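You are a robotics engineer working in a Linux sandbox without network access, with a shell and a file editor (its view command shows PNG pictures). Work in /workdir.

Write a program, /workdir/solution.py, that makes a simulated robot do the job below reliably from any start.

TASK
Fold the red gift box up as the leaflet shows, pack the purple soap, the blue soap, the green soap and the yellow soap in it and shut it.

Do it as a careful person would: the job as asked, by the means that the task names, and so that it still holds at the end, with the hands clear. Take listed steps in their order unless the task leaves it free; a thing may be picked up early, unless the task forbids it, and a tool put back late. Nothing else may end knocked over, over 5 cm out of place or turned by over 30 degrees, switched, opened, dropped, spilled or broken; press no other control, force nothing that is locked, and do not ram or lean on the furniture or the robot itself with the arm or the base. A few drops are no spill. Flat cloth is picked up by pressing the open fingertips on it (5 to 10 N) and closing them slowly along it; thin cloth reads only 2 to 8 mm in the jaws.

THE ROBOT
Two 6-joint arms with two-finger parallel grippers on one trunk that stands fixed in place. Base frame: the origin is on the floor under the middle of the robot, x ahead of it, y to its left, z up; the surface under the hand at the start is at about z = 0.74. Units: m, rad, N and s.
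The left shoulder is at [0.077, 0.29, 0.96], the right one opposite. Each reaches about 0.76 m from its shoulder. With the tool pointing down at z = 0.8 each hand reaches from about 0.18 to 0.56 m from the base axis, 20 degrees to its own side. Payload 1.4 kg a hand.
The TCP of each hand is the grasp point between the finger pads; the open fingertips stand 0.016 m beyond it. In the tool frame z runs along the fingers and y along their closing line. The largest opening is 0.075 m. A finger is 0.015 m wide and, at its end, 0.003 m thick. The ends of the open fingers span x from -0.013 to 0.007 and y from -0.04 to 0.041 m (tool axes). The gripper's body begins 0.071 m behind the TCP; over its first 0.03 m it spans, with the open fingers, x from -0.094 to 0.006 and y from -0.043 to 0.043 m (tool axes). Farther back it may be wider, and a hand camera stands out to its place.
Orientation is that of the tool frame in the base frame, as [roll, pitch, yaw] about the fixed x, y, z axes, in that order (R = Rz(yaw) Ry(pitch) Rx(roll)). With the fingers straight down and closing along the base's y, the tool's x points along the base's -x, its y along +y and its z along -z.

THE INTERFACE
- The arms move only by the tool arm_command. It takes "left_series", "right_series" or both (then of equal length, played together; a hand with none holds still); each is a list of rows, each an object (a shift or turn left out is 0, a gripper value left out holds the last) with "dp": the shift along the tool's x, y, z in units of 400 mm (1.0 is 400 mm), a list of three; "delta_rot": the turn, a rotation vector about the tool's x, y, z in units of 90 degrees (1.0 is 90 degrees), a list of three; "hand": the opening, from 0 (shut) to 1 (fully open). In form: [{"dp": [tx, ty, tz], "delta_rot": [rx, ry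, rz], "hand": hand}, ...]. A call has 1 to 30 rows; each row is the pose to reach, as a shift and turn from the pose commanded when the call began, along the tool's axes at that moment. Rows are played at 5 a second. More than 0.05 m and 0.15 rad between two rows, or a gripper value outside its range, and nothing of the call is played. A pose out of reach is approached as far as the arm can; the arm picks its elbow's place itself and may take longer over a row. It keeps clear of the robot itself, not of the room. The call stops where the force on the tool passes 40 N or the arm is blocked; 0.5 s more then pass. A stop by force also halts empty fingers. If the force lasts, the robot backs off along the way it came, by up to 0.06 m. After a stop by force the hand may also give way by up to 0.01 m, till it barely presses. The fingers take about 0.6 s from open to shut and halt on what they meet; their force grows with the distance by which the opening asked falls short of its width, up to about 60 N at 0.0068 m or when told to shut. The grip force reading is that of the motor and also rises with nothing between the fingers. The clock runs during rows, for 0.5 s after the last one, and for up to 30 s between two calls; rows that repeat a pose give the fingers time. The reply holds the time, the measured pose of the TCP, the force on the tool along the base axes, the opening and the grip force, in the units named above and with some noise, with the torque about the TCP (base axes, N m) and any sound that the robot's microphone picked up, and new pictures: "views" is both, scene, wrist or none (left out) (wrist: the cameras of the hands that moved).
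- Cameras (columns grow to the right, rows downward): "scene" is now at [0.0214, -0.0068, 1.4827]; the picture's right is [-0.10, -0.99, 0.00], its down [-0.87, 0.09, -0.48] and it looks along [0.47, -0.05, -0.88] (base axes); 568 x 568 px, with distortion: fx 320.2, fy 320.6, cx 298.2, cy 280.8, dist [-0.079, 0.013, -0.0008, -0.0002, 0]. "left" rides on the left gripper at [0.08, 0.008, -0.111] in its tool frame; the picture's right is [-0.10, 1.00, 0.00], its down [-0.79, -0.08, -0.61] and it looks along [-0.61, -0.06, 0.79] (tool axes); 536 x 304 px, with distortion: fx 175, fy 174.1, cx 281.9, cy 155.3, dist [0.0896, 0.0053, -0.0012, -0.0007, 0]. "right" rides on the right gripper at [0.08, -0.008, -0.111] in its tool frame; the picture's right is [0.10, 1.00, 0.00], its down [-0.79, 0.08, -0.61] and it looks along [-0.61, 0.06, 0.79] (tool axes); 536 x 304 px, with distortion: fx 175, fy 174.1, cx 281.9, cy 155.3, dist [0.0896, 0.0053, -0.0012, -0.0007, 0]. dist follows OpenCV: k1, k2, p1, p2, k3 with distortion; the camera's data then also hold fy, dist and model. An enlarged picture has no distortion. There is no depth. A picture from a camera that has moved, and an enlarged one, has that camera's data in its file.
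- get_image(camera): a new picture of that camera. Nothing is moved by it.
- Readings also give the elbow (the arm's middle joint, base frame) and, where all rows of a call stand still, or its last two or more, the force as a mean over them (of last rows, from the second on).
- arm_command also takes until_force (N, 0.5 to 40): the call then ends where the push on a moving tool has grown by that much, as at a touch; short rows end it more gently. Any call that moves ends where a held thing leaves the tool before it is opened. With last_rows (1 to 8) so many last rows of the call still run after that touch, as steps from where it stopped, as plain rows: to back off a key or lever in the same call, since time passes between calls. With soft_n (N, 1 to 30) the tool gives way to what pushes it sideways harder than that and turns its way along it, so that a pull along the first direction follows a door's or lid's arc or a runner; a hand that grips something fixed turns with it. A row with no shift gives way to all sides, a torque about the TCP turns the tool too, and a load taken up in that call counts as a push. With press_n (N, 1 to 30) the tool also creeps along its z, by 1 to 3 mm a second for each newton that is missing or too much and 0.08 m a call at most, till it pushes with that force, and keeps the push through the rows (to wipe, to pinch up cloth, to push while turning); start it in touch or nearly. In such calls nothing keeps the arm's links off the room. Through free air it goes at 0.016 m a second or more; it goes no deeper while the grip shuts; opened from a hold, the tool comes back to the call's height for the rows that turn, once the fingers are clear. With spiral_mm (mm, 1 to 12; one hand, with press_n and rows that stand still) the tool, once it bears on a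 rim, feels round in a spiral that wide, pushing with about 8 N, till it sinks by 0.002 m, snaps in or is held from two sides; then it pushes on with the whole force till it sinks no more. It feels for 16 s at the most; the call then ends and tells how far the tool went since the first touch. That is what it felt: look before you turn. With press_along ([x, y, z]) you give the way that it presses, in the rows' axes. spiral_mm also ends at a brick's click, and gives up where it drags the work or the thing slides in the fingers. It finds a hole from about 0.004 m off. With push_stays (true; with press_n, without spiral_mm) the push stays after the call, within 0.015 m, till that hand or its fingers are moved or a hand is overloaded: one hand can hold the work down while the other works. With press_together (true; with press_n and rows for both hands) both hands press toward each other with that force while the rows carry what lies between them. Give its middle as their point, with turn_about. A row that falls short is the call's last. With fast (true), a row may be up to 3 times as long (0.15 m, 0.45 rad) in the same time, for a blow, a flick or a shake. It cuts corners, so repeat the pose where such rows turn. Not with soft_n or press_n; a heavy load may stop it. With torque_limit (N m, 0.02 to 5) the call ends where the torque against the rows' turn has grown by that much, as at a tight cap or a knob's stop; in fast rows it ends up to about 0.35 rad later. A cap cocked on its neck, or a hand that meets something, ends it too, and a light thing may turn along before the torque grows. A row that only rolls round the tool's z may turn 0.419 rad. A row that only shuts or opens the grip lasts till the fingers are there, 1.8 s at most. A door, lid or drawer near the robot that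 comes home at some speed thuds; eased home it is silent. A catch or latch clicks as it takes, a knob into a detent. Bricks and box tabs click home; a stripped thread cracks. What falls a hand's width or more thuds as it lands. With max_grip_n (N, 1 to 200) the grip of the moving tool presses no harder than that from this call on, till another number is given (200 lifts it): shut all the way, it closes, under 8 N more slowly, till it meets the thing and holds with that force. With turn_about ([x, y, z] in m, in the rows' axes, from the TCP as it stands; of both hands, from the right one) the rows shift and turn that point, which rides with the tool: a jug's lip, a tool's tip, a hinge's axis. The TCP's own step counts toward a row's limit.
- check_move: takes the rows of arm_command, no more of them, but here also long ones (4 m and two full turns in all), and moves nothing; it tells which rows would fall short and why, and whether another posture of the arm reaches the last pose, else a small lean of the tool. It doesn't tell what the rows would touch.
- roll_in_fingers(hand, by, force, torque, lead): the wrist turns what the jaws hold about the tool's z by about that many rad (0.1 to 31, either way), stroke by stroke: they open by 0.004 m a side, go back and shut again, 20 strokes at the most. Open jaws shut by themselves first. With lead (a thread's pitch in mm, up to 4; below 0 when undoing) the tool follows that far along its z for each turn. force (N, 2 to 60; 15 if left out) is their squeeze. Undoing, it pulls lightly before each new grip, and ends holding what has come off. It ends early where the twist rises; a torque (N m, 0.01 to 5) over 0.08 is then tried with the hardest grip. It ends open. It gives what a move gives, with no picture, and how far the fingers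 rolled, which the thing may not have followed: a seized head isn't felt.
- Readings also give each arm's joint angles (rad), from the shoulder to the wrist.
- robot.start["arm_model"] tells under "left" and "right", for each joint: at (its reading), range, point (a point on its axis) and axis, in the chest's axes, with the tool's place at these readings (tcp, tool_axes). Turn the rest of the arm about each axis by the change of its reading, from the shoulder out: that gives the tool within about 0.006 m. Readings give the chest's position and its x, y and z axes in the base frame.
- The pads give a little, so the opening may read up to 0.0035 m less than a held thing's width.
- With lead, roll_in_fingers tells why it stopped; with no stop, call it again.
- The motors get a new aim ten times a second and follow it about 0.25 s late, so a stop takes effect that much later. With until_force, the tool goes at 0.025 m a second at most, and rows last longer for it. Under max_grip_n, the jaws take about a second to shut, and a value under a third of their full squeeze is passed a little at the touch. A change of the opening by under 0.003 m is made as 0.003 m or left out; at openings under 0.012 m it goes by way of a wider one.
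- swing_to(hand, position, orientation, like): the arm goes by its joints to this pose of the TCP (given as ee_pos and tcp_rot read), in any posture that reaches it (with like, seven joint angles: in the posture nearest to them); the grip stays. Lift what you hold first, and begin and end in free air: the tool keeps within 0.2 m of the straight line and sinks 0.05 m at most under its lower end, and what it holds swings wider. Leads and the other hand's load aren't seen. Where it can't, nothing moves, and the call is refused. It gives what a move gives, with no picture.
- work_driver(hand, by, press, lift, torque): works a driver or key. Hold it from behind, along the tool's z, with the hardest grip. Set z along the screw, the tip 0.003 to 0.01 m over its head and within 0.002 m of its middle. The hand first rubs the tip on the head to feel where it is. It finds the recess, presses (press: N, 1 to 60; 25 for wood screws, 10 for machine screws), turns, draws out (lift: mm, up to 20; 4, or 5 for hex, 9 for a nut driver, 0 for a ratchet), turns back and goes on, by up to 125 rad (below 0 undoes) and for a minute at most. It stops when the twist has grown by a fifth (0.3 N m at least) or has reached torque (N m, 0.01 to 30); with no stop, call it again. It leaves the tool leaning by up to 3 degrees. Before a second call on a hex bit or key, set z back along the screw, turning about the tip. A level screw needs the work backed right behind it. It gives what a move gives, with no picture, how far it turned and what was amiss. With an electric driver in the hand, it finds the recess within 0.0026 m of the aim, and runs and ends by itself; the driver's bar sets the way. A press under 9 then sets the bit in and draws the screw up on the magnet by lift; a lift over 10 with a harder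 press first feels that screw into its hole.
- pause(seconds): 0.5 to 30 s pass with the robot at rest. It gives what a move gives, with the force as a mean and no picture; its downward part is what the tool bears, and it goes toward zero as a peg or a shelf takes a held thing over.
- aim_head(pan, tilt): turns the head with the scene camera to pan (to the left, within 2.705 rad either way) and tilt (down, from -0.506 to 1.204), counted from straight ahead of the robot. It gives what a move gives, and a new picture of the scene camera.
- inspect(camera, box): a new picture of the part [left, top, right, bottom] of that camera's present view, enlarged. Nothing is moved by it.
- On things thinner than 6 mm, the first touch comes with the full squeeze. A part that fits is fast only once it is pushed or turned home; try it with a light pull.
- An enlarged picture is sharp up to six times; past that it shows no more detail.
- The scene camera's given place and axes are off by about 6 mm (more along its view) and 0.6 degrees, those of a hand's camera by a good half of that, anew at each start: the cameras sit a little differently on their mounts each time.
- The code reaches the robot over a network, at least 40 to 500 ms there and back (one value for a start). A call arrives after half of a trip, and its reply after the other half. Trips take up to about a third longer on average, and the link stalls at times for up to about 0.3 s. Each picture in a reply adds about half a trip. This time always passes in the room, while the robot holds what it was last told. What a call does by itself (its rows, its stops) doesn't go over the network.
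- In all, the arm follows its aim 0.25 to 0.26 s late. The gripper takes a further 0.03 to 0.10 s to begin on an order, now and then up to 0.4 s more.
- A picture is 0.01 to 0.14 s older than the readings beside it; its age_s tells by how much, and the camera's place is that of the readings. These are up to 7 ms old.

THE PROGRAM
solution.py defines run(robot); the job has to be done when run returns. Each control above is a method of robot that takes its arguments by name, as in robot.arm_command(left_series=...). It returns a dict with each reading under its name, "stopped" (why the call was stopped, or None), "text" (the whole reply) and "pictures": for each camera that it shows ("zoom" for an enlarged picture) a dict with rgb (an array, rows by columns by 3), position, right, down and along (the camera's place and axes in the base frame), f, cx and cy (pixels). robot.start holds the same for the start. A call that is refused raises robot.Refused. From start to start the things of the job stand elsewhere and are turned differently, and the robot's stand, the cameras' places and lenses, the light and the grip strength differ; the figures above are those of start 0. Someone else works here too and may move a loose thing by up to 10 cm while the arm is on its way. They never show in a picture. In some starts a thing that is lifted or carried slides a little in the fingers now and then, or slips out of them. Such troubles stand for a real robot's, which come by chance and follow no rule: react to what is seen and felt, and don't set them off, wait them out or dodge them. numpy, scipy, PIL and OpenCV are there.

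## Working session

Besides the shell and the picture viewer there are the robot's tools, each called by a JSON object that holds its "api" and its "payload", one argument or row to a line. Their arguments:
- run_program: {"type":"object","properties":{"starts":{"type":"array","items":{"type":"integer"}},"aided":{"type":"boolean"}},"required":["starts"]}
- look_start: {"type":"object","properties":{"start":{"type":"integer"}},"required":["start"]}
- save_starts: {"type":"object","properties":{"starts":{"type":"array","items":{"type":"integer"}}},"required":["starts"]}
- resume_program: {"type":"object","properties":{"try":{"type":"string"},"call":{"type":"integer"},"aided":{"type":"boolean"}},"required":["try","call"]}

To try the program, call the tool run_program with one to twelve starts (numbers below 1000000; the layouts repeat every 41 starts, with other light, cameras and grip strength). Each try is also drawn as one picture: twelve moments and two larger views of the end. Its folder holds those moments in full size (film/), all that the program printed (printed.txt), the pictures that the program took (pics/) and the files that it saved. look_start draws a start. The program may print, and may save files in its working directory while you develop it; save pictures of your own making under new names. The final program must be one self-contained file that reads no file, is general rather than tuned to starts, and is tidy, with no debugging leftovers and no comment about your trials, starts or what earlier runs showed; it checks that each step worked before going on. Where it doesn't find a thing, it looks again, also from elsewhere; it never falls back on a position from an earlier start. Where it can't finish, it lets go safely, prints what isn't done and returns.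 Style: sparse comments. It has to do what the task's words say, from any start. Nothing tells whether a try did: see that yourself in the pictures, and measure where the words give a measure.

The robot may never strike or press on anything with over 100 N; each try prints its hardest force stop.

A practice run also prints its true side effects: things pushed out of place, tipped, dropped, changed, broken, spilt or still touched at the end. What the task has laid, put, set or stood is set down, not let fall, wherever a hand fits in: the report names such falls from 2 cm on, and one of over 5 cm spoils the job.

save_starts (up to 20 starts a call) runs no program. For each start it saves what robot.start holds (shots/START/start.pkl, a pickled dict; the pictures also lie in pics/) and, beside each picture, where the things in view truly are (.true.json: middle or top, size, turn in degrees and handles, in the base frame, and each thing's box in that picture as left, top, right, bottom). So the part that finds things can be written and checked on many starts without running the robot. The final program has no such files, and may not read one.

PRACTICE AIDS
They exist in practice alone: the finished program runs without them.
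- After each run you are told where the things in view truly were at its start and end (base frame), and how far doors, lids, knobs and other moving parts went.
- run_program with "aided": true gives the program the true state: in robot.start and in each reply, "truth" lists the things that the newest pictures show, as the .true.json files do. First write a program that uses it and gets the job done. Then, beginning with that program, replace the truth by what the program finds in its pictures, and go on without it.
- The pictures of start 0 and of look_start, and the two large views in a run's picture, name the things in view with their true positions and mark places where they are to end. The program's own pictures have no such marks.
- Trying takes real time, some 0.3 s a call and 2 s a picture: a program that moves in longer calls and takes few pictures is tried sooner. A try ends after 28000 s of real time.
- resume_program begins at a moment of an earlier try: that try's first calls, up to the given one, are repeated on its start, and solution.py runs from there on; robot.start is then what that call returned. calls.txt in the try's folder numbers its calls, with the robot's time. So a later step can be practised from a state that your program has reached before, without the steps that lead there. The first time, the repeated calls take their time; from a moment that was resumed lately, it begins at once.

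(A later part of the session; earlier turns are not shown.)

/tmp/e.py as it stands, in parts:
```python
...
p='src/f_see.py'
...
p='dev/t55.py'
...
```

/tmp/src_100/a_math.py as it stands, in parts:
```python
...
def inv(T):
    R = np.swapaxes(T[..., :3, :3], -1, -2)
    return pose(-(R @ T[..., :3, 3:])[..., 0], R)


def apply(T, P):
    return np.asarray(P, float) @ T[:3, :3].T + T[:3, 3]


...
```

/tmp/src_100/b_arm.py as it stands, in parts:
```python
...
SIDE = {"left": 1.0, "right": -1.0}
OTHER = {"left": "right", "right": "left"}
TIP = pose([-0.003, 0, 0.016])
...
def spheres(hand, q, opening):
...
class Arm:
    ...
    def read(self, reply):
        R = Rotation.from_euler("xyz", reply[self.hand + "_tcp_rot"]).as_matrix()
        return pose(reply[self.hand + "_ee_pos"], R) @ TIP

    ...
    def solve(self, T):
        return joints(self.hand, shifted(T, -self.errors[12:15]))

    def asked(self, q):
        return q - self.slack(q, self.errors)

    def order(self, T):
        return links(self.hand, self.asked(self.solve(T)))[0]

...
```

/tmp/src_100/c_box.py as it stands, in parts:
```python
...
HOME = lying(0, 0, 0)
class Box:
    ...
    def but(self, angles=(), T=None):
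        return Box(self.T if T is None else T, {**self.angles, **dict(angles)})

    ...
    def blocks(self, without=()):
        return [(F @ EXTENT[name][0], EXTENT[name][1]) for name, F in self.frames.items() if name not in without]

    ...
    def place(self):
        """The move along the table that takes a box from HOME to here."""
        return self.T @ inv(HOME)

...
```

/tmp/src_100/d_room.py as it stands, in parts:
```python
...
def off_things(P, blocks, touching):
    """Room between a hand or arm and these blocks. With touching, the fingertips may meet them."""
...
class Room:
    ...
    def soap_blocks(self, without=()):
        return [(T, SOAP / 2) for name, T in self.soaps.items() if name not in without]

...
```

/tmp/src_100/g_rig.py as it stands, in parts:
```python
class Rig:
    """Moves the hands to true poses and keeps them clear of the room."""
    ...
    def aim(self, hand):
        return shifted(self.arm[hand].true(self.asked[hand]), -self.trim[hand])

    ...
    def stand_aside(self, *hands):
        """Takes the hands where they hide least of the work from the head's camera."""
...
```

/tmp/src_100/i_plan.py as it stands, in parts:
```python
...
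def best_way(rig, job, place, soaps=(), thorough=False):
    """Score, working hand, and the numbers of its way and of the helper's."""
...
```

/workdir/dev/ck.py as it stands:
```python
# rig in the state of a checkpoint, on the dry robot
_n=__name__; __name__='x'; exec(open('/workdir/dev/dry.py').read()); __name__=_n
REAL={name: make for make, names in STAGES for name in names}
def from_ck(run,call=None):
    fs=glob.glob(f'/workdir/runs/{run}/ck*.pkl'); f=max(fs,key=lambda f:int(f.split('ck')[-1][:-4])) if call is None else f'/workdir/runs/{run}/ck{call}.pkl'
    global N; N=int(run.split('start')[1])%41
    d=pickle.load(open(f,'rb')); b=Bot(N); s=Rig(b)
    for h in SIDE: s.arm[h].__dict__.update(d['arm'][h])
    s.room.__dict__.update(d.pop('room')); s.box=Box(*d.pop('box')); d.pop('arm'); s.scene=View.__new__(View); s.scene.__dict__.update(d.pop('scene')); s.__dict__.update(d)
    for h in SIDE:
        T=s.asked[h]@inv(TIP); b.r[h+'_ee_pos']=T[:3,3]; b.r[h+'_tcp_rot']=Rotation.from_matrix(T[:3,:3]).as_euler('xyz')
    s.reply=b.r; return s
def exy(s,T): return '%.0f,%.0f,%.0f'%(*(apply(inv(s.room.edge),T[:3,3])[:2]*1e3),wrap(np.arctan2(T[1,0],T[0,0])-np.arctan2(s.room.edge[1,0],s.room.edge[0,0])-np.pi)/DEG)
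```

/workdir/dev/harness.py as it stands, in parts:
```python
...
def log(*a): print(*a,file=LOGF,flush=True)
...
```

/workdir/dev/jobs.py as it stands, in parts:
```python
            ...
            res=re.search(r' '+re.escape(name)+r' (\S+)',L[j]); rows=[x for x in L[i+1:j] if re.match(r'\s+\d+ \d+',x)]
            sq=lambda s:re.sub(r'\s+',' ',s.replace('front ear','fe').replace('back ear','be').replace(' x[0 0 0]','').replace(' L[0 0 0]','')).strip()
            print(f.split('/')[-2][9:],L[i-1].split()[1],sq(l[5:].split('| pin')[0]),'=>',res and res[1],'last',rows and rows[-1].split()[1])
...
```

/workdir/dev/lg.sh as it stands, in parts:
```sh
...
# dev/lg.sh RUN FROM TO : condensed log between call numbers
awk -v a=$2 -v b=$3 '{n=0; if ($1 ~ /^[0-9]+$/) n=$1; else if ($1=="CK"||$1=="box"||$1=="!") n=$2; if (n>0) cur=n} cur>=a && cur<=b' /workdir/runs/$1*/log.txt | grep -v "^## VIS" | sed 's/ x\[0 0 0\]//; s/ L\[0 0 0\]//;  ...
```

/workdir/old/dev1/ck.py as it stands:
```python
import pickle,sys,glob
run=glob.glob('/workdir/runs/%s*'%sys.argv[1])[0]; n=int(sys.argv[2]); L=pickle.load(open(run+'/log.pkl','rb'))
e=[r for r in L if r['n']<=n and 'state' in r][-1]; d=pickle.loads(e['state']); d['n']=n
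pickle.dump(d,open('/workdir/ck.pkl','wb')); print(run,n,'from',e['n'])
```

```bash
cd /workdir && awk '/before back/{c++} c>=1' runs/100_start147/log.txt | awk '/ carry/{d=1} d' | sed 's/ x\[0 0 0\]//; s/ L\[0 0 0\]//; s/  */ /g; s/front [0-9/]* rim.*//; s/(the readings.*//' | grep -v "^ box.*moved \[ *-*[01]\. *-*[01]\.\]" | cut -c1-150 | head -130
```

```text
CK 394 carry t=1428 clock=837
 carry blue left 228,534,-154 -> 122,530,-126 leans 42 42 tip 0
 offset [-2. 2.] -5
## pkL(2)
 off [ 2. -1. 0.] 1
CK 404 carry t=1474 clock=888
 carry yellow right 263,409,14 -> 262,-83,111 leans 36 35 tip 0
 offset [-0. -2.] -1
 soap yellow 250,-84,-64 moved 12 err [-10. 4. 0.] 7 []
## pkR(12)
 off [ -4. -11. 0.] 5
CK 417 carry t=1514 clock=922
 carry purple right 87,388,-136 -> 382,297,-101 leans 21 21 tip 0
 offset [2. 4.] -3
 soap purple 383,290,-102 moved 7 err [-3. -1. 0.] -2 []
 soap yellow 249,-85,-58 moved 3 err [-12. 4. 0.] 12 []
## pkR(7)
 off [-7. -3. 0.] -2
CK 429 tow_box t=1551 clock=953
 tow_box 198,139,-47 -> 170,364,0
 box 434 180,360,-1 moved [-10. 4.] -1.2 err [-0. -2.] -0.5 [0.03] 
CK 434 before wing+ t=1572 clock=972
 job wing+ left z [-0.04 0.5 -0.87] x [0. 0.9 0.5] p [ 98. 230.] | pin [-39. 249.] [ 0.11 -0.14 -0.98] from 0
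 438 4 0 w58 g0 e[0 -1 -1] F[3 1 1] t-3 | e[-1 -2 2] F[-1 -1 15] t-2
 439 6 table 0 w58 g0 e[1 -1 -3] L[0 0 -4] F[1 -1 6] t-3 | e[0 -2 2] F[-2 -1 14] t-1
 440 8 table 0 w58 g0 e[1 0 0] L[0 0 -13] F[0 -3 19] t-3 | e[-1 -3 2] F[-2 -1 18] t-0
 441 9 0 w59 g2 e[8 -1 -1] L[-4 0 -5] F[7 -5 9] t-3 | e[-1 -2 2] F[-1 1 24] t0
 442 13 press 0 w59 g4 e[3 -5 -1] L[-9 0 -11] F[14 -1 14] t-3 | e[0 -2 1] F[-4 0 20] t1
 443 14 press 0 w59 g4 e[3 -2 0] L[-9 0 -20] F[4 -3 25] t-3 | e[0 -2 1] F[-5 -1 21] t1
 444 24 press 0 w59 g14 e[2 -3 0] L[-9 0 -20] F[11 -2 24] t-3 | e[0 -2 1] F[-5 -1 21] t1
 445 28 press 12 w58 g13 e[3 -4 0] L[-9 0 -14] F[5 -3 16] t-3 | e[0 -2 1] F[-4 0 20] t1
 447 31 27 true 27 d [ 1. -2.] w50 g10 e[6 -4 1] L[-9 0 -13] F[8 -3 15] t-3 | e[0 -2 1] F[-5 0 20] t1
 448 37 7 w50 g0 e[1 0 1] F[3 0 1] t-3 | e[-1 -2 2] F[0 -1 22] t1
 449 39 table 7 w50 g0 e[3 -2 0] L[0 0 -5] F[1 1 9] t-3 | e[-1 -2 1] F[-1 0 22] t1
 451 49 held 28 true 25 d [ 1. -2.] w52 g6 e[3 -4 -5] L[-9 0 1] F[8 -4 -3] t-3 | e[0 -2 1] F[-5 -2 19] t1
 452 51 42 w46 g4 e[2 -5 -2] L[-6 0 0] x[1 -3 4] F[3 -1 -3] t-3 | e[-2 0 1] F[-1 -3 23] t1
 453 52 55 w41 g3 e[5 -3 -2] L[-4 0 0] x[0 0 2] F[8 -2 0] t-3 | e[-2 -1 2] F[-2 2 20] t2
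 454 53 70 w34 g2 e[3 0 2] L[-3 0 0] x[-1 2 1] F[7 -3 2] t-3 | e[-2 -1 2] F[-3 2 21] t2
 455 54 85 w31 g3 e[-10 0 2] L[-5 0 -1] x[-3 4 -1] F[8 -1 0] t-3 | e[-2 -1 2] F[-6 3 20] t2
 456 55 100 w31 g1 e[-6 1 1] L[-5 0 -2] x[0 2 0] F[10 0 2] t-3 | e[-3 -1 2] F[-2 1 20] t2
 457 56 114 w30 g2 e[-4 0 1] L[-5 0 -3] x[1 1 1] F[8 -1 4] t-3 | e[-2 -1 2] F[2 2 19] t2
 458 57 127 w30 g0 e[-4 0 1] L[-4 0 -5] x[2 1 1] F[7 0 4] t-3 | e[-3 0 2] F[2 2 18] t2
 459 58 138 w30 g1 e[5 0 -2] L[-4 0 -6] x[3 0 2] F[8 1 5] t-3 | e[-3 0 2] F[1 0 19] t2
 460 59 148 w30 g1 e[4 0 -1] L[-3 0 -6] x[2 0 2] F[8 1 7] t-3 | e[-3 0 2] F[2 1 20] t2
 461 60 162 w30 g0 e[3 0 -1] L[-2 0 -8] x[1 0 2] F[4 0 7] t-3 | e[-2 -1 2] F[0 -1 20] t2
 463 61 deepest 172 true 172 d [-2. -0.] w30 g0 e[2 0 -2] L[-1 0 -13] x[1 0 2] F[3 1 13] t-3 | e[-3 -1 2] F[-1 0 20] t2
 464 72 100 w30 g0 e[0 -1 -5] F[-3 -1 -1] t-3 | e[0 -2 2] F[0 1 -2] t2
 box 467 183,358,-1 moved [-3. 1.] 0.0 err [-0. -3.] -0.5 [0.04] 
 soap yellow 250,-84,-67 moved 2 err [-11. 4. 0.] 3 []
CK 470 before wing- t=1662 clock=1030
 job wing- right z [ 0.05 0. -1. ] x [0. 1. 0.] p [-98. 208.] | pin [ 26. 199.] [-0.42 -0.24 -0.88] from 0
 474 4 0 w58 g0 e[-2 -1 0] F[-1 0 1] t-1 | e[2 0 1] F[-2 3 7] t1
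 475 6 table 0 w58 g0 e[-3 -1 3] L[0 0 -4] F[-2 -2 11] t-1 | e[2 0 0] F[-1 2 7] t1
 476 8 table 0 w58 g0 e[-2 -2 0] L[0 0 -13] F[-2 -2 17] t-1 | e[1 1 1] F[-2 1 16] t1
 477 9 0 w58 g2 e[-5 -2 0] L[4 0 -5] F[-9 -3 8] t-1 | e[2 1 0] F[-1 2 21] t1
 478 13 press 0 w58 g3 e[1 -2 1] L[9 0 -11] F[-6 -2 14] t-1 | e[1 1 1] F[5 1 19] t1
 479 14 press 0 w58 g3 e[3 0 0] L[9 0 -20] F[-6 0 26] t-1 | e[1 0 1] F[4 1 18] t1
 480 24 press 0 w58 g15 e[3 0 0] L[9 0 -20] F[-8 -3 23] t-0 | e[1 0 1] F[4 2 18] t1
 481 28 press 12 w57 g15 e[3 -1 -1] L[9 0 -14] F[-8 -1 18] t-0 | e[1 0 1] F[4 1 19] t1
 483 31 27 true 27 d [ 2. -2.] w54 g10 e[2 -3 1] L[9 0 -13] F[-8 -1 15] t-0 | e[1 0 1] F[4 1 19] t1
 484 37 7 w50 g0 e[-1 -1 3] F[-1 0 1] t-0 | e[1 1 1] F[1 1 19] t1
 485 39 table 7 w50 g0 e[0 -2 1] L[0 0 -5] F[-3 -5 7] t-3 | e[1 1 1] F[1 2 19] t1
 487 49 held 28 true 23 d [ 2. -2.] w51 g4 e[0 -2 -4] L[9 0 1] F[-9 -1 -3] t-3 | e[1 0 1] F[6 2 19] t1
 488 51 42 w46 g3 e[0 -2 -2] L[6 0 0] x[0 0 4] F[-5 1 -3] t-3 | e[1 0 1] F[1 2 21] t1
 489 52 55 w40 g2 e[-3 -2 -1] L[4 0 0] x[0 0 5] F[-7 -2 -2] t-3 | e[2 0 0] F[1 2 21] t1
 490 53 70 w35 g2 e[-6 -1 1] L[3 0 0] x[0 0 6] F[-7 -3 -1] t-3 | e[1 1 1] F[3 3 21] t1
 491 54 85 w30 g2 e[4 1 1] L[5 0 -1] x[1 0 5] F[-6 -4 2] t-3 | e[2 1 0] F[4 2 20] t1
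 492 55 100 w30 g2 e[6 1 0] L[5 0 -2] x[1 0 4] F[-7 -5 1] t-3 | e[2 1 0] F[0 3 21] t1
 493 56 114 w30 g1 e[5 2 0] L[5 0 -3] x[0 0 4] F[-5 -1 -1] t-3 | e[3 1 0] F[1 1 20] t1
 494 57 127 w30 g1 e[3 2 -1] L[4 0 -5] x[-1 0 4] F[-4 -3 4] t-3 | e[3 1 -1] F[-1 2 22] t1
 495 58 138 w30 g1 e[0 2 0] L[4 0 -6] x[-2 0 5] F[-2 3 4] t-3 | e[3 1 -1] F[-2 2 20] t1
 496 59 148 w30 g1 e[-2 2 1] L[3 0 -6] x[-2 0 5] F[-2 0 6] t-3 | e[2 1 0] F[0 1 20] t1
 497 60 162 w30 g0 e[0 2 0] L[2 0 -8] x[-1 -1 5] F[0 1 7] t-3 | e[2 1 0] F[0 1 19] t1
 499 61 deepest 172 true 172 d [ 2. -2.] w30 g0 e[0 2 -1] L[1 0 -13] x[-1 -1 5] F[-1 -1 11] t-3 | e[2 1 1] F[0 0 18] t1
 500 72 100 w30 g0 e[2 1 -3] F[1 0 -1] t-3 | e[-2 -3 1] F[4 -1 -1] t1
 soap yellow 250,-83,-59 moved 1 err [-10. 4. 0.] 11 []
CK 506 before flap t=1744 clock=1094
 job flap right z [ 0.34 -0.04 -0.94] x [0.9 0. 0.3] p [ 30. 308.] | pin [ 35. 165.] [-0.21 0.1 -0.97] from 0
 510 4 0 w57 g0 e[-2 0 -1] F[-1 0 1] t-1 | e[2 -2 -2] F[6 0 6] t-2
 511 6 table 0 w57 g0 e[-4 -1 2] L[0 0 -4] F[-6 1 13] t0 | e[2 -2 -1] F[5 0 6] t-2
 512 8 table 0 w56 g0 e[-4 0 0] L[0 0 -13] F[-5 0 21] t0 | e[2 -2 -1] F[-4 0 17] t-2
 513 9 0 w57 g2 e[-3 2 0] L[0 -4 -5] F[-3 6 8] t0 | e[2 -2 -1] F[-2 1 19] t-2
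 514 13 press 0 w58 g5 e[-4 2 1] L[0 -9 -11] F[0 13 13] t0 | e[2 -1 -1] F[1 -4 20] t-2
 515 14 press 0 w58 g4 e[-3 3 1] L[0 -9 -20] F[-1 10 24] t0 | e[2 -1 -1] F[1 -4 20] t-2
 516 24 press 0 w57 g15 e[-3 3 1] L[0 -9 -20] F[-3 10 23] t0 | e[2 -1 -1] F[1 -5 21] t-2
 517 28 press 12 w57 g14 e[-3 2 0] L[0 -9 -14] F[-3 13 17] t0 | e[2 -1 -1] F[0 -3 19] t-2
 519 31 27 true 25 d [ 3. -3.] w50 g9 e[-3 5 2] L[0 -9 -13] F[-1 13 14] t0 | e[2 -1 -1] F[0 -6 20] t-2
 520 37 7 w50 g0 e[0 0 1] F[0 0 1] t0 | e[1 -2 -1] F[0 0 21] t-2
 521 39 table 7 w50 g0 e[-5 -1 0] L[0 0 -5] F[-2 1 11] t-0 | e[2 -2 -1] F[0 0 21] t-2
 523 49 held 28 true 26 d [ 2. -4.] w51 g4 e[-3 2 -2] L[0 -9 2] F[1 9 -4] t-0 | e[2 -2 -2] F[2 -3 20] t-2
 524 51 42 w46 g3 e[-2 2 -1] L[0 -6 0] x[-2 1 4] F[-2 6 -2] t-0 | e[3 -4 -1] F[-1 0 20] t-2
 525 52 55 w41 g2 e[-1 3 -1] L[0 -4 0] x[-1 0 3] F[-3 5 0] t-0 | e[3 -3 -1] F[1 -2 20] t-2
 526 53 70 w34 g2 e[1 -3 2] L[0 -3 0] x[1 -1 2] F[0 4 0] t-0 | e[3 -3 -1] F[2 -4 20] t-2
 527 54 85 w31 g3 e[2 -7 3] L[0 -5 -1] x[1 -1 0] F[3 5 -1] t-0 | e[3 -4 -1] F[1 -2 21] t-2
 528 55 100 w30 g2 e[2 -4 2] L[0 -4 -2] x[0 0 -2] F[2 6 5] t-0 | e[3 -4 -1] F[1 0 20] t-2
 529 56 114 w30 g2 e[1 2 -1] L[0 -4 -3] x[0 1 -2] F[3 6 3] t-0 | e[3 -5 -1] F[1 1 20] t-2
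 531 57 deepest 122 true 109 d [ 2. -6.] w30 g1 e[1 3 0] L[0 -3 -3] x[-1 1 -1] F[1 5 5] t-0 | e[5 -4 -2] F[-2 -1 21] t-2
 533 57 deepest 122 true 112 d [ 2. -6.] w30 g2 e[1 2 0] L[0 -3 -3] x[-1 1 -1] F[3 5 4] t-0 | e[4 -3 -2] F[-2 -1 21] t-2
 534 65 85 w30 g0 e[1 0 -2] F[0 -1 -1] t-0 | e[1 -2 -4] F[4 0 -1] t-2
 box 537 181,363,-1 moved [ 1. -4.] 0.3 err [-0. -1.] -0.2 [0.04] 
 soap yellow 253,-82,-85 moved 3 err [-7. 3. 0.] -14 []
CK 540 before lid t=1826 clock=1152
 job lid right z [ 0. -0.53 -0.85] x [1. 0. 0.] p [ 0. 269.] | pin [ -3. -20.] [-0.39 0.17 -0.9 ] from 0,62
 544 4 0,62 w72 g0 e[0 -2 -1] F[-3 0 -1] t-1 | e[7 0 -2] F[-2 1 9] t-2
 545 7 0,62 w73 g2 e[-1 0 0] L[0 -5 0] F[1 8 0] t-0 | e[7 -1 -3] F[2 1 17] t-2
 546 26 32,62 w72 g0 e[-2 2 -3] F[-1 -2 0] t-0 | e[2 -2 -3] F[-2 0 -2] t-2
 box 549 182,389,-3 moved [ 1. -26.] -1.7 err [-0. -1.] 0.1 [0.02] 
 soap yellow 254,-82,-82 moved 1 err [-7. 2. 0.] -12 []
CK 552 before back t=1861 clock=1180
 job back right z [ 0. -0.83 -0.56] x [1. 0. 0.] p [-40. 166.] | pin [ 35. -15.] [-0.39 0.38 -0.84] from 1,29
 556 9 1,103 w0 g39 e[-2 0 2] L[0 -2 -1] F[1 6 3] t-0 | e[4 1 -3] F[-1 -1 9] t-5
 557 12 1,73 w0 g39 e[-3 -2 3] F[1 1 4] t-0 | e[4 1 -3] F[-1 0 8] t-5
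 558 12 1,73 w0 g38 e[-1 0 1] F[0 -1 0] t-2 | e[4 1 -3] F[0 -1 8] t-5
 ! 559 stopped in row 2 (right hand): the force on the tool passed its limit at 40 N 
 box 566 211,411,17 moved [-35. -13.] 19.6 err [ 0. -1.] -0.3 [0.03, 0.04] 
 soap purple 391,306,1 moved 18 err [14. 4. 0.] -78 []
 soap yellow 250,-85,-62 moved 4 err [-11. 3. 0.] 9 []
CK 572 before back t=1926 clock=1234
 job back right z [-0.5 -0.72 -0.48] x [ 0.9 -0.4 -0.3] p [ 0. 170.] | pin [ 21. -25.] [-0.48 0.13 -0.87] from 0,39
 576 9 0,104 w0 g0 e[0 0 -2] L[0 -2 -1] F[1 5 3] t-2 | e[8 -3 -4] F[3 0 5] t-2
 577 12 0,74 w0 g0 e[3 0 -2] F[1 1 5] t-2 | e[8 -4 -4] F[-2 -1 7] t-3
 578 14 table 0,74 w0 g0 e[0 1 3] L[0 0 -4] F[3 9 9] t-0 | e[8 -4 -4] F[0 2 7] t-3
 579 17 0,74 w0 g0 e[2 -2 3] L[0 -2 -1] F[0 3 -2] t-0 | e[6 -3 -4] F[3 0 21] t-3
 581 27 deepest 62,42 true 53,66 d [ -5. -14.] w0 g0 e[-10 -5 16] L[0 -4 1] F[1 7 3] t-0 | e[4 -11 -5] F[1 -3 22] t-3
 582 36 30,44 w0 g0 e[-2 1 1] F[-1 0 -1] t-0 | e[1 -5 -3] F[-6 -1 -1] t-2
 box 585 214,424,22 moved [ -7. -11.] 5.4 err [ 0. -2.] 0.1 [0.03] 
 soap blue 129,522,38 moved 7 err [ -3. -11. 0.] -17 []
 soap purple 383,290,-93 moved 18 err [-4. -1. 0.] 8 []
 soap yellow 249,-85,-58 moved 1 err [-12. 4. 0.] 13 []
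CK 588 carry t=1971 clock=1266
```

```bash
cd /workdir && head -1 runs/100_start147/log.txt; sed -n '/^CK 588/,$p' runs/100_start147/log.txt | grep -v "^  box.*moved \[ *-*[01]\. *-*[01]\.\]\|^CK\|^     off \|^     [0-9]" | sed 's/  */ /g; s/front [0-9/]* rim.*//; s/(the readings.*//' | grep -v "soap yellow 2[45][0-9],-8" | cut -c1-110 | head -90
```

```text
survey edge 207 -46.5 deep 532 ends -633 616 leaflet 347 -3 skew [-14.  -2. -15.  -4.  20.   7.] world [  9.   2.   0.   0.   0. -20.]
 carry blue left 129,522,38 -> 241,464,22 leans 24 39 tip 18
 offset [ -2. -12.] 17
 box 598 255,400,35 moved [-19. 44.] 12.9 err [ 1. -2.] -0.1 [0.05, 0.04] tilt 1 
 soap blue 272,476,-129 moved 31 err [ 11. 1. -12.] 19 [89]
 soap purple 263,450,4 moved 200 err [-13. -11. -12.] -29 [89]
## PKL(33)
 carry purple left 263,450,4 -> 310,391,37 leans 43 52 tip 15
## soapgone
 soap blue 272,477,-130 moved 1 err [ 12. 1. -12.] 18 [89]
 soap purple 265,453,31 moved 3 err [-10. -10. -12.] -2 [89]
## PKL(77)
 carry blue left 272,477,-130 -> 207,398,-145 leans 49 31 tip 18
 offset [0. 0.] 0
 box 625 252,402,35 moved [ 1. -3.] -0.5 err [ 0. -2.] -0.6 [0.03] 
 soap blue 269,448,4 moved 31 err [-12. -15. -12.] -34 [90]
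 soap purple 256,452,5 moved 7 err [-19. -3. -12.] -34 [90]
## PKL(79)
 carry purple left 256,452,5 -> 307,393,37 leans 43 52 tip 15
 offset [ -3. -13.] 7
 box 641 249,407,35 moved [-1. -5.] 0.4 err [-0. -2.] -0.1 [0.02] 
 soap blue 272,474,-133 moved 22 err [ 11. 0. -12.] 25 [90]
 soap purple 267,467,-142 moved 18 err [ 2. -1. -12.] 17 [90]
## PKL(84)
 carry blue left 272,474,-133 -> 239,352,-145 leans 49 40 tip 9
## soapgone
 soap blue 274,495,-131 moved 22 err [ 28. 13. -12.] 28 [90]
 soap purple 267,467,-142 moved 0 err [ 2. -1. -12.] 17 [90]
## PKL(148)
 carry green left 44,567,-118 -> 202,405,-145 leans 35 35 tip 0
 offset [-2. 4.] 0
 soap blue 273,475,-134 moved 20 err [ 12. 1. -12.] 24 [90]
 soap purple 267,467,-142 moved 0 err [ 2. -1. -12.] 17 [90]
## PKL(1)
 carry yellow right 254,-84,-58 -> 304,398,35 leans 35 44 tip 9
 offset [-0. -6.] -14
 soap blue 273,475,-134 moved 0 err [ 12. 0. -12.] 25 [90]
 soap purple 249,460,8 moved 19 err [-15. 7. -12.] -13 [90]
 soap yellow 300,405,23 moved 8 err [-5. 6. 0.] -13 [90]
## PKR(8)
 carry blue left 273,475,-134 -> 239,352,-145 leans 49 31 tip 18
 offset [0. 0.] 0
 soap blue 255,523,-117 moved 51 err [ 33. 51. -12.] 37 [90]
 soap purple 265,459,-138 moved 16 err [ -7. -0. -12.] 16 [90]
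 soap yellow 298,404,24 moved 2 err [-7. 7. 0.] -13 [90]
## PKL(172)
 tow_box 249,407,35 -> 120,317,0
 box 718 128,324,2 moved [-9. -6.] 1.9 err [-0. -1.] -0.4 [0.05] 
 carry blue left 255,523,-117 -> 90,283,-178 leans 43 33 tip 9
## soapgone
 soap blue 195,396,25 moved 141 err [ 38. 11. -12.] 31 [90]
 soap purple 388,289,-105 moved 229 err [-2. -2. 0.] 1 [90]
 soap yellow 165,294,-7 moved 3 err [-3. 11. 0.] -10 [90]
## PKL(154)
 carry blue left 195,396,25 -> 167,351,0 leans 28 22 tip 15
## soapgone
 soap blue 197,343,-27 moved 52 err [ 1. -27. -12.] -20 [90]
 soap yellow 165,294,-6 moved 1 err [-3. 11. 0.] -9 [90]
## PKL(31)
 carry blue left 197,343,-27 -> 168,351,2 leans 21 21 tip 0
 offset [0. 0.] 0
 soap blue 192,348,-0 moved 7 err [ 7. -16. -12.] 14 [90]
 soap yellow 167,294,-7 moved 2 err [-2. 9. 0.] -9 [90]
## PKL(25)
 carry purple right 388,289,-106 -> 90,283,178 leans 21 12 tip 22
 offset [0. 1.] -3
 soap blue 177,357,-13 moved 18 err [ 3. 1. -12.] 1 [90]
 soap purple 100,295,22 moved 15 err [11. 4. 0.] 23 [90]
 soap yellow 176,289,3 moved 10 err [ 0. -1. 0.] 0 [90]
## PKR(15)
 carry blue left 177,357,-13 -> 168,351,2 leans 21 21 tip 0
 offset [0. 0.] 0
 soap blue 183,351,-32 moved 9 err [ 1. -8. -12.] -18 [90]
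 soap purple 95,285,-3 moved 12 err [0. 0. 0.] -1 [90]
## PKL(15)
 carry blue left 183,351,-32 -> 168,352,2 leans 21 21 tip 0
 offset [0. 0.] 0
 soap blue 182,361,-7 moved 11 err [ 7. -1. -12.] 11 [90]
## PKL(17)
 carry blue left 182,361,-7 -> 168,352,2 leans 21 21 tip 0
 offset [0. 0.] 0
 soap blue 230,373,-58 moved 49 err [ 45. -30. -15.] -43 [90]
## PKL(66)
 carry blue right 230,373,-58 -> 168,353,-178 leans 28 19 tip 9
## soapgone
 soap blue 187,348,-36 moved 50 err [ -3. -16. -12.] -21 [90]
## PKR(20)
 carry blue left 187,348,-36 -> 168,354,2 leans 28 28 tip 0
 offset [0. 0.] 0
## VIS[rim84/93]
 soap blue 183,357,-38 moved 11 err [ 5. -4. -12.] -17 [90]
```

```bash
cd /workdir && cat > dev/soaplog.sh <<'E'
#!/bin/bash
# dev/soaplog.sh RUN FROMCK N
sed -n "/^CK $2 /,\$p" /workdir/runs/$1/log.txt | grep -v "^  box.*moved \[ *-*[01]\. *-*[01]\.\]\|^     off \|^     [0-9]\|^CK\|^plan\|## VIS" | sed 's/  */ /g; s/front [0-9/]* rim.*//; s/(the readings.*//; s/; the commanded.*//' | cut -c1-120 | head -$3
E
chmod +x dev/soaplog.sh; head -1 runs/100_start156/log.txt; grep "^CK" runs/100_start156/log.txt | tr '\n' ' ' | sed 's/ t=[0-9]* clock=[0-9]*//g'; dev/soaplog.sh 100_start156 $(grep "^CK" runs/100_start156/log.txt | head -1 | cut -d' ' -f2) 70
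```

```text
survey edge 153 -45.3 deep 538 ends -495 756 leaflet 350 159 skew [-7. -3.  7. -4.  7. -1.] world [5. 3. 0. 0. 0. 8.]
CK 57 carry CK 77 carry CK 87 carry CK 97 drag_box CK 107 before side+ CK 142 before side- CK 183 carry CK 201 carry CK 215 carry CK 228 carry CK 243 carry CK 255 carry CK 265 carry CK 275 carry CK 286 tow_box CK 286 drag_box CK 286 carry CK 296 tow_box CK 296 drag_box CK 296 tow_box CK 296 drag_box CK 296 end  carry green left 277,471,40 -> 42,714,26 leans 42 42 tip 0
 offset [-1. -6.] 2
 soap yellow 274,622,-91 moved 0 err [-2. -6. 0.] -1 []
## pkL(5)
 draw left [-58. 55. 0.] lean 57
## draw(82)
 carry yellow left 192,625,-90 -> 162,594,-170 leans 43 42 tip 0
 offset [2. 5.] -0
 soap yellow 176,595,10 moved 14 err [-1. -4. 0.] 0 []
## pkL(14)
 carry purple left 91,504,-123 -> 142,674,-163 leans 42 42 tip 0
 offset [-0. 6.] 3
## pkL(5)
 drag_box 182,204,-12 -> 170,159,-12
 draw right [-41. -23. -0.] lean 1
 box 107 170,163,-13 moved [ 1. -4.] -0.4 err [-1. 0.] -0.4 [0.02] 
 job side+ left z [-0.05 0. -1. ] x [0. 1. 0.] p [107. -35.] | pin [-35. -38.] [ 0.55 -0.41 -0.73] from 0
 job side- right z [ 0.04 -0.17 -0.98] x [ 0. 1. -0.2] p [-107. 35.] | pin [-12. 18.] [-0.65 0.48 -0.6 ] from 0
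 box 177 99,396,3 moved [ 56. -236.] 16.1 err [ 3. -2.] -1.3 [0.11, 0.19] tilt 3 
 soap blue 56,610,-105 moved 10 err [9. 2. 0.] -2 []
 carry yellow left 179,597,1 -> 242,594,6 leans 43 42 tip 0
 offset [0. 0.] 0
 box 190 108,414,6 moved [-11. -17.] 2.5 err [ 3. -3.] -1.8 [0.2] tilt 3 back 0 lid 0/2 side+ 84/85 fe+ -35/-38 be+ -34/
 soap blue 54,622,-107 moved 12 err [12. 5. 0.] -5 []
 soap yellow 181,616,-3 moved 19 err [ 4. -4. 0.] -12 []
## pkL(65)
 carry yellow left 181,616,-3 -> 242,594,6 leans 43 42 tip 0
 offset [ 3. -0.] 7
 box 209 116,433,9 moved [-10. -18.] 2.6 err [ 3. -3.] -1.2 [0.15] tilt 3 lid 0/1 side+ 84/85 fe+ -34/-38 be+ -32/-38 si
 soap blue 46,644,-102 moved 23 err [8. 4. 0.] -7 []
 soap purple 142,681,17 moved 12 err [ 1. -2. 0.] 5 []
 soap yellow 179,641,6 moved 25 err [ 3. -5. 0.] -5 []
## pkL(78)
 carry yellow left 179,641,6 -> 182,34,-48 leans 36 35 tip 0
 offset [0. 0.] 0
 box 222 127,444,9 moved [-12. -9.] 0.4 err [ 3. -2.] -1.8 [0.16] tilt 3 
 soap blue 47,652,-89 moved 9 err [11. 5. 0.] -1 []
 soap yellow 191,651,3 moved 16 err [ 3. -4. 0.] -7 []
## pkL(617)
 carry yellow left 191,651,3 -> 202,34,-23 leans 43 42 tip 0
 offset [0. 0.] 0
 box 240 37,-55,-26 moved [-136. 488.] -34.7 err [-1. 1.] -1.5 [0.25, 0.12] front 0/23 side+ 84/85 fe+ -35/-36 be+ -31 s
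 soap blue 44,639,-95 moved 14 err [-1. -3. 0.] -6 []
 soap purple 144,701,-147 moved 14 err [-1. -6. 0.] 2 []
 soap yellow 210,34,-119 moved 8 err [ -0. -12. 0.] 85 []
## pkL(8)
 carry yellow right 210,34,-119 -> 182,34,-48 leans 7 7 tip 0
 offset [2. 4.] -87
 box 252 20,-61,-33 moved [10. 14.] -7.0 err [-1. 3.] -0.5 [0.13] front 0/3 side+ 82 fe+ -35/-36 be+ -31 side- 84/78 fe-
 soap purple 143,700,31 moved 1 err [-2. -6. 0.] 0 [7]
 soap yellow 202,21,-49 moved 23 err [-1. -2. -5.] -2 [7]
## pkR(23)
 carry blue left 47,640,-90 -> 282,434,-163 leans 42 42 tip 0
 offset [0. 0.] 0
 soap purple 143,700,-147 moved 1 err [-2. -6. 0.] 3 [7]
## pkL(3)
 carry blue left 285,435,16 -> 42,574,41 leans 42 42 tip 0
 offset [0. 0.] 0
 soap purple 143,699,30 moved 1 err [-3. -7. 0.] -0 [7]
## pkL(4)
 carry yellow left 202,21,-48 -> 142,614,13 leans 35 35 tip 0
 offset [-4. 1.] 8
 box 285 26,-61,-34 moved [-4. -3.] -0.8 err [1. 0.] -1.4 [0.18] tilt 2 front 0/12 side+ 81 fe+ -35/-36 be+ -31 side- 81
## pkL(3)
 tow_box 26,-61,-34 -> 120,-16,-45
 drag_box 26,-61,-34 -> 120,-16,-45
 carry blue left 46,573,42 -> 42,594,18 leans 14 14 tip 0
 offset [ 0. -5.] 3
## pkL(5)
 tow_box 26,-61,-34 -> 120,29,-34
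```

```bash
cd /workdir && sed -n 160,295p src/f_see.py | sed -n '/^def find_soap/,$p'; sed -n '/^def find_box/,/^def /p' src/f_see.py; grep -n "^def " src/f_see.py
```

```text
def find_soap(view, name, box, room, about=None):
    """Where the view shows this soap lying flat, and how badly that fits."""
    shown = cv2.morphologyEx(np.uint8(view.coloured(name)) * view.free, cv2.MORPH_OPEN, np.ones((2, 2)))
    pixels = np.argwhere(shown)[:, ::-1]
    P = view.on_plane(pixels, TABLE + 0.8 * SOAP[2]) if len(pixels) else np.zeros((0, 3))
    likely = room.depth(P) > 0.012 if about is None else np.linalg.norm(P - about, axis=1) < 0.06
    area = likely * (np.linalg.norm(P - view.T[:3, 3], axis=1) / view.f[0]) ** 2
    if area.sum() < 0.15 * SOAP[0] * SOAP[1]:
        return None, np.inf
    middle = max(P[likely][spaced(likely.sum(), 40)], key=lambda p: area[np.linalg.norm(P - p, axis=1) < 0.04].sum())
    # Specks on the card's cut edges may look yellow.
    part = cv2.connectedComponents(shown)[1][shown > 0]
    near = (np.linalg.norm(P - middle, axis=1) < 0.075) & (np.bincount(part, area)[part] > 40 * MM ** 2)
    if not near.any():
        return None, np.inf
    shown[:] = 0
    fill_hull(shown, pixels[near], 1)
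    middle = pose((P[near].min(0) + P[near].max(0)) / 2)
    match = Match([view.toward(middle[:3, 3], box)], [shown])

    def draw(T):
        return [view.shape(block_points(T, SOAP / 2 - 0.7 * MM))]

    options = [slid(level(middle, TABLE + 2 * HALF_CARD * in_tray(box, middle)), [0, 0, k * np.pi / 12]) for k in range(12)]
    size = np.sqrt(shown.sum() / 250)
    scales = [2 ** max(0, round(np.log2(size * k))) for k in (1.5, 0.75, 0.4)]
    fits = [slid(T, match.fit(lambda x: draw(slid(T, x)), np.array([0.03, 0.03, 0.5]), np.array([0.003, 0.003, 0.1]) / size, scales))
            for T in np.array(options)[np.argsort(match.costs(map(draw, options), scales[0]))[:3]]]
    costs = match.costs(map(draw, fits), scales[-1])
    return fits[np.argmin(costs)], costs.min() / shown.sum()
def find_box(view, box, earlier):
    """The box as the view shows it, and how badly that fits. Some panels may still stand as they did earlier."""
    match = red_in(view)
    box = match.best([box.but(earlier), box])
    moved = match.best([fit_box(match, X, {}, (16, 8, 4)) for X in (box, search_box(view, box, np.arange(-4, 5) * 0.1))])
    unsure = earlier and np.abs(gap(box.T, moved.T) * [1, 1, 0, 0, 0, 0.2]).max() > 0.004
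    box = match.best([fit_angles(match, X, earlier) for X in ([moved, box] if unsure else [moved])])
    # The rim is too narrow for its own angle to show.
    both = box.angles["rim"] + box.angles["inner"]
    rim = np.interp(both, [0, 30, 70, 115, 180], [0, 9, 24, 50, 86])
    return box.but({"rim": rim, "inner": both - rim}), match.misfit(match.drawings(box))


def wood_in(view, box):
1:def rim_pieces(step=0.012):
20:def rim_faces(F):
24:def rim_of(box):
28:def drawn(view, box, T=None):
48:def coarse(image, scale):
98:def red_in(*views):
102:def slid(T, x):
106:def fit_box(match, box, loose, scales):
117:def edges_seen(view, box, T):
130:def fit_camera(view, box, shift, swing, scales):
155:def search_box(view, box, turns):
170:def search_angles(match, box, names):
187:def fit_angles(match, box, earlier):
196:def find_box(view, box, earlier):
209:def wood_in(view, box):
224:def find_table(view, box, room):
241:def leaflet_block(foot, thickness):
245:def find_leaflet(view, box, room, wood):
258:def level(T, height):
262:def in_tray(box, T):
266:def find_soap(view, name, box, room, about=None):
```

```bash
cd /workdir && sed -n "/^CK 142 /,/^CK 183/p" runs/100_start156/log.txt | sed 's/ x\[0 0 0\]//; s/ L\[0 0 0\]//; s/  */ /g; s/(the readings.*//' | cut -c1-160; grep -h "moved" runs/100_*/log.txt runs/099*/log.txt -B1 | grep -A1 "^     [0-9]" | grep "  box" | awk '{gsub(/[\[\]]/," "); x=$5; y=$6; if (x*x+y*y>150) print $2,$3,x,y,$7}' | wc -l
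```

```text
CK 142 before side- t=690 clock=265
 job side- right z [ 0.04 -0.17 -0.98] x [ 0. 1. -0.2] p [-107. 35.] | pin [-12. 18.] [-0.65 0.48 -0.6 ] from 0
 146 4 0 w66 g0 e[1 -1 0] F[0 0 1] t1 | e[1 0 1] F[0 -2 7] t-1
 147 6 table 0 w66 g0 e[0 1 2] L[0 0 -4] F[1 1 12] t0 | e[1 0 0] F[0 -1 7] t-1
 148 8 table 0 w66 g0 e[0 0 0] L[0 0 -13] F[0 -2 16] t0 | e[1 1 1] F[2 -3 17] t-1
 149 9 0 w67 g2 e[-4 0 -1] L[4 0 -5] F[-7 1 8] t0 | e[2 0 1] F[2 -1 20] t-1
 150 13 press 0 w67 g4 e[-1 0 0] L[9 0 -11] F[-8 -2 12] t0 | e[1 1 1] F[4 -2 21] t-1
 151 14 press 0 w67 g3 e[0 2 -1] L[9 0 -20] F[-5 -2 20] t0 | e[1 1 0] F[3 -1 19] t-1
 152 24 press 0 w63 g16 e[-1 2 -2] L[9 0 -20] F[-8 -2 21] t0 | e[1 1 0] F[4 -1 21] t-1
 153 28 press 12 w63 g14 e[-2 0 -1] L[9 0 -14] F[-9 -1 15] t0 | e[1 1 1] F[5 -1 20] t-1
 155 31 27 true 26 d [-1. -0.] w58 g9 e[-4 0 0] L[9 0 -13] F[-10 -1 12] t0 | e[1 1 1] F[5 -2 21] t-1
 156 37 7 w50 g0 e[0 1 1] F[-1 1 3] t0 | e[2 1 0] F[0 -1 20] t-1
 157 39 table 7 w50 g0 e[-1 1 0] L[0 0 -5] F[0 0 9] t-1 | e[2 1 0] F[1 -1 19] t-1
 159 49 held 28 true 24 d [-1. -0.] w50 g4 e[-2 1 -3] L[8 0 1] F[-10 0 -2] t-1 | e[1 1 1] F[2 -3 18] t-1
 160 51 42 w46 g3 e[-3 1 -2] L[6 0 0] x[-1 0 4] F[-8 0 -3] t-1 | e[2 1 0] F[2 -1 21] t-1
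 161 52 55 w41 g3 e[-5 2 -1] L[4 0 -1] x[0 0 6] F[-8 -1 -1] t-1 | e[2 1 0] F[1 -1 20] t-1
 162 53 70 w34 g2 e[-6 1 1] L[3 0 0] x[1 0 6] F[-8 -1 1] t-1 | e[2 1 1] F[2 -1 20] t-1
 163 54 85 w31 g2 e[7 0 0] L[4 0 -1] x[3 -1 2] F[-4 3 0] t-1 | e[1 1 1] F[4 -2 20] t-1
 164 55 100 w30 g3 e[4 -1 -1] L[4 0 -2] x[1 -1 4] F[-6 -2 -2] t-1 | e[2 1 1] F[1 -4 19] t-1
 165 56 114 w30 g2 e[0 -1 -1] L[4 0 -3] x[0 0 6] F[-5 -3 0] t-1 | e[2 1 0] F[2 -2 21] t-1
 166 57 127 w31 g2 e[0 -1 0] L[4 0 -4] x[0 0 7] F[-4 1 1] t-1 | e[3 1 0] F[2 -3 20] t-1
 167 58 138 w31 g2 e[1 -1 0] L[6 0 -8] x[0 0 7] F[-7 -1 5] t-1 | e[2 1 1] F[2 0 20] t-1
 168 59 148 w31 g2 e[0 -2 2] L[7 0 -14] x[0 0 7] F[-5 0 18] t-1 | e[1 1 1] F[3 -2 19] t-1
 170 60 deepest 157 true 150 d [1. 0.] w30 g1 e[-1 1 2] L[6 0 -16] x[0 0 3] F[-3 0 27] t-1 | e[2 1 0] F[0 -1 20] t-1
 172 60 deepest 157 true 160 d [1. 0.] w30 g2 e[3 -1 -2] L[6 0 -16] x[0 0 -1] F[-4 -1 15] t-1 | e[3 1 0] F[-1 -3 18] t-1
 173 71 85 w30 g0 e[0 1 -3] F[0 0 0] t-1 | e[2 2 -2] F[-3 -2 -4] t-1
 box 177 99,396,3 moved [ 56. -236.] 16.1 err [ 3. -2.] -1.3 [0.11, 0.19] tilt 3 front 0/3 rim 0/2 back 0 lid 0/2 side+ 84/85 fe+ -35/-38 be+ -35/-38 side- 85 f
 soap blue 56,610,-105 moved 10 err [9. 2. 0.] -2 []
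plan [('fe+', '99,396,3'), ('fe-', '95,171,0'), ('front', '145,306,11'), ('inner', '195,261,0'), ('be+', '195,261,0'), ('be-', '195,261,0'), ('wing+', '195,441,
CK 183 carry t=932 clock=324
41
```

```bash
cd /workdir && cat > dev/moved.py <<'E'
import re,sys,glob,numpy as np,collections
D=collections.defaultdict(list)
for f in sorted(sum([glob.glob(f'/workdir/runs/{r}*/log.txt') for r in sys.argv[1:]],[])):
    job=None
    for l in open(f):
        m=re.match(r'  (job \S+(?: ear)?|carry|tow_box|drag_box|draw).*',l)
        if m: job=m[1].rstrip('+-')+('2' if m[1]=='job front' and not l.rstrip().endswith('0,0,0') or m[1]=='job back' and l.split('from')[-1].count(',')==2 else '')
        m=re.match(r'  box (\d+) \S+ moved \[(.*?)\] (\S+)',l)
        if m and job: D[job].append((np.array(m[2].split(),float),float(m[3]),f.split('start')[1].split('/')[0]+':'+m[1])); job=None
for k,v in D.items(): print(k,len(v),[(w,*a.astype(int).tolist(),round(b)) for a,b,w in v if np.hypot(*a)>12 and k not in('tow_box','drag_box')])
E
python dev/moved.py 099 100
```

```text
draw 34 [('127:123', 8, 11, -1), ('129:102', 11, 16, -2), ('136:105', 2, 17, -2), ('137:104', 8, 13, -3), ('140:120', -15, 19, 3), ('144:101', -22, 18, 2), ('147:149', -17, 6, 4), ('153:110', 12, 42, 0), ('153:121', 1, 16, -1)]
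job side 50 [('156:177', 56, -236, 16)]
job front ear 42 [('129:231', 17, 6, 2), ('137:223', -3, 12, 6)]
job front 20 [('127:307', -1, -15, 0)]
job front2 30 [('127:360', 3, 33, 6), ('133:334', 9, 81, 20)]
job back ear 43 [('129:394', -19, -13, 14), ('129:409', -18, -12, 13), ('129:500', 19, -11, -10)]
job wing 62 []
job flap 16 []
job lid 17 [('133:658', 1, -22, -1), ('134:529', 3, -15, -1), ('136:496', 1, -20, -1), ('138:429', 4, -22, -1), ('141:497', 0, -18, 2), ('142:398', 1, -13, -1), ('143:411', 2, -17, -2), ('144:525', 1, -31, -2), ('146:421', 4, -13, -3), ('147:549', 1, -26, -2), ('150:489', 3, -14, 0), ('153:680', 5, -17, -3), ('154:604', 1, -18, -2), ('155:518', -5, -19, 4)]
job back 18 [('129:682', -10, -7, 7), ('134:544', -13, -32, 9), ('136:524', -3, -14, 6), ('138:451', -4, -14, 6), ('142:411', 1, -24, 0), ('144:540', -4, -12, 6), ('147:566', -35, -13, 20), ('147:585', -7, -11, 5), ('150:505', -5, -18, 8), ('153:703', -1, -16, 8), ('155:532', -8, -9, 6)]
carry 146 [('136:562', 5, -32, -5), ('136:588', 6, -31, -9), ('136:617', 3, -27, -6), ('136:628', -15, 25, 1), ('147:598', -19, 44, 13), ('153:606', 12, -8, -8), ('156:190', -11, -17, 2), ('156:209', -10, -18, 3), ('156:222', -12, -9, 0), ('156:240', -136, 488, -35), ('156:252', 10, 14, -7)]
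job back2 18 [('127:701', -12, -30, -3), ('127:719', -8, -32, -3), ('127:732', -9, -30, 0), ('127:750', -16, -48, -3), ('127:774', -10, -10, 5), ('136:673', -10, -22, -3), ('141:616', -5, -14, 4), ('144:601', -1, -13, 2), ('154:697', 3, -12, 2)]
```

```bash
cd /workdir && sed -n '173,177p' runs/100_start156/calls.txt | cut -c1-300; ls runs/100_start156/film; export OMP_NUM_THREADS=1 OPENBLAS_NUM_THREADS=1; cat > dev/t73.py <<'E'
exec(open('dev/ck.py').read())
s=from_ck('100_start156',142)
job=REAL['side-'](s.box.but(T=HOME),'side-',np.random.default_rng(0))
sc,h,a,b=best_way(s,job,s.box.place,s.room.soap_blocks(),True); print(sc,h,job.helper.poses[b,9,:3,2:].T.round(2))
s.asked[h]=s.arm[h].order(s.box.place@job.work.poses[a,-1]); o=OTHER[h]; s.asked[o]=s.arm[o].order(s.box.place@job.helper.poses[b,-1])
for k in SIDE:
    T=s.asked[k]@inv(TIP); s.robot.r[k+'_ee_pos']=T[:3,3]; s.robot.r[k+'_tcp_rot']=Rotation.from_matrix(T[:3,:3]).as_euler('xyz'); s.trim[k]*=0
s.opening[o]=0; s.opening[h]=0.03; s.robot.r[o+'_opening']=0; s.robot.r[h+'_opening']=0.03
s.box=s.box.but(job.after)
old=Rig.play
def play(self,paths,**k):
    for h,P in paths.items():
        P=np.array([self.aim(h)]+[p[0] for p in P]); q=self.arm[h].solve(P); q=np.concatenate([np.linspace(a,b,6)[:-1] for a,b in zip(q,q[1:])])[:30]
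        S=spheres(h,q,self.opening[h]); print(h,(off_things(S,self.box.blocks(),False)*1e3).round()); print((apply(inv(self.box.T),P[:7,:3,3])*1e3).round().tolist())
    return old(self,paths,**k)
Rig.play=play
s.stand_aside()
E
python dev/t73.py
```

```text
173 310.5 s arm_command
174 312.7 s arm_command
175 317.0 s arm_command
176 317.1 s inspect
177 319.0 s inspect
00_0s.png
01_33s.png
02_58s.png
03_122s.png
04_172s.png
05_219s.png
06_271s.png
07_307s.png
08_396s.png
09_502s.png
10_591s.png
11_678s.png
5.489561891185897 right [[-0.65  0.48 -0.6 ]
 [-0.01  0.02  0.75]]
right [ 33.  37.  42.  47.  52.  57.  60.  64.  68.  71.  75.  80.  84.  88.  92.  96.  99. 103. 106. 110. 113. 117. 121. 124. 128. 133. 137. 141. 145. 150.]
[[-94.0, 35.0, 85.0], [-116.0, 53.0, 103.0], [-135.0, 74.0, 121.0], [-151.0, 96.0, 139.0], [-164.0, 120.0, 156.0], [-173.0, 146.0, 173.0], [-179.0, 172.0, 190.0]]
left [20. 20. 20. 21. 21. 22. 23. 25. 28. 31. 34. 37. 40. 42. 45. 48. 50. 52. 55. 58. 62. 64. 66. 67. 69. 70. 71. 72. 74. 75.]
[[-12.0, 18.0, 45.0], [-4.0, -19.0, 51.0], [8.0, -55.0, 58.0], [23.0, -89.0, 64.0], [42.0, -121.0, 71.0], [64.0, -151.0, 78.0], [89.0, -178.0, 85.0]]
```

```bash
cd /workdir && dev/soaplog.sh 100_start150 $(grep "^CK.*before back t" runs/100_start150/log.txt | tail -1 | cut -d' ' -f2) 60; echo; grep -h "^## [pP][kK]" runs/100*/log.txt runs/099*/log.txt | sed 's/## //' | tr '\n' ' '
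```

```text
 job back right z [-0.17 -0.82 -0.55] x [ 1. -0.1 -0.1] p [ 20. 116.] | pin [ 0. -95.] [-0.54 0.54 -0.65] from 10,30,82
 box 594 163,439,14 moved [3. 2.] -1.4 err [-1. -1.] 0.6 [0.03] 
## DONE

pkL(6) pkL(9) pkL(10) pkR(6) pkL(6) pkL(8) pkL(42) PKL(2) PKL(6) PKL(3) PKL(7) pkL(5) pkL(6) PKL(4) PKL(5) PKL(2) PKL(9) pkL(3) pkL(1) pkR(242) pkR(5) pkL(6) pkL(2) pkR(12) pkR(7) PKL(33) PKL(77) PKL(79) PKL(84) PKL(148) PKL(1) PKR(8) PKL(172) PKL(154) PKL(31) PKL(25) PKR(15) PKL(15) PKL(17) PKL(66) PKR(20) PKL(15) PKL(14) PKL(34) PKL(27) PKL(30) pkL(4) pkL(4) pkL(5) pkL(1) pkL(6) pkL(6) PKL(286) PKL(182) PKL(4) PKL(180) PKL(6) PKL(7) PKL(1) pkL(5) pkL(7) pkR(3) pkL(254) pkL(5) pkL(7) pkL(10) pkL(1) pkL(4) pkL(9) pkL(57) pkL(7) PKL(2) PKL(2) PKL(0) PKL(2) pkL(7) pkR(200) pkR(218) pkL(8) PKL(8) PKL(2) PKL(2) PKL(9) PKL(14) PKL(4) pkL(3) pkL(0) pkR(266) pkR(1) pkL(2) PKL(2) PKL(1) PKL(2) PKL(5) pkL(5) pkL(14) pkL(5) pkL(65) pkL(78) pkL(617) pkL(8) pkR(23) pkL(3) pkL(4) pkL(3) pkL(5) pkL(10) pkL(9) pkL(4) pkL(1) PKL(178) PKL(3) PKL(4) PKL(196) PKL(2) PKL(1) pkL(3) pkL(2) pkL(5) PKL(3) PKL(5) PKL(2) PKL(210) PKL(13) pkL(4) pkL(278) pkL(9) pkL(5) PKL(5) PKL(6) PKL(9) PKL(3) pkL(9) pkR(2) pkL(10) pkL(12) pkL(3) pkL(216) pkR(92) pkR(278) pkR(5) pkL(3) pkL(8) pkL(6) pkL(2) pkL(4) pkR(3) pkL(9) PKL(21) PKL(21) PKL(7) PKL(3) PKL(6) PKL(8) PKL(7) PKL(25) PKL(9) pkL(3) pkL(7) pkR(3) pkR(8) pkL(2) pkL(2) pkL(7) pkL(295) pkL(1) PKL(2) PKL(9) PKL(2) PKL(3) pkL(211) pkL(7) pkL(9) pkL(10) pkL(5) pkR(6) pkL(4) pkL(10) PKR(3) PKL(395) PKL(395) PKL(471) PKL(1) PKL(2) PKL(10) pkL(4) pkL(6) pkL(6) PKL(2) PKL(3) PKL(2) PKL(8) 
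```

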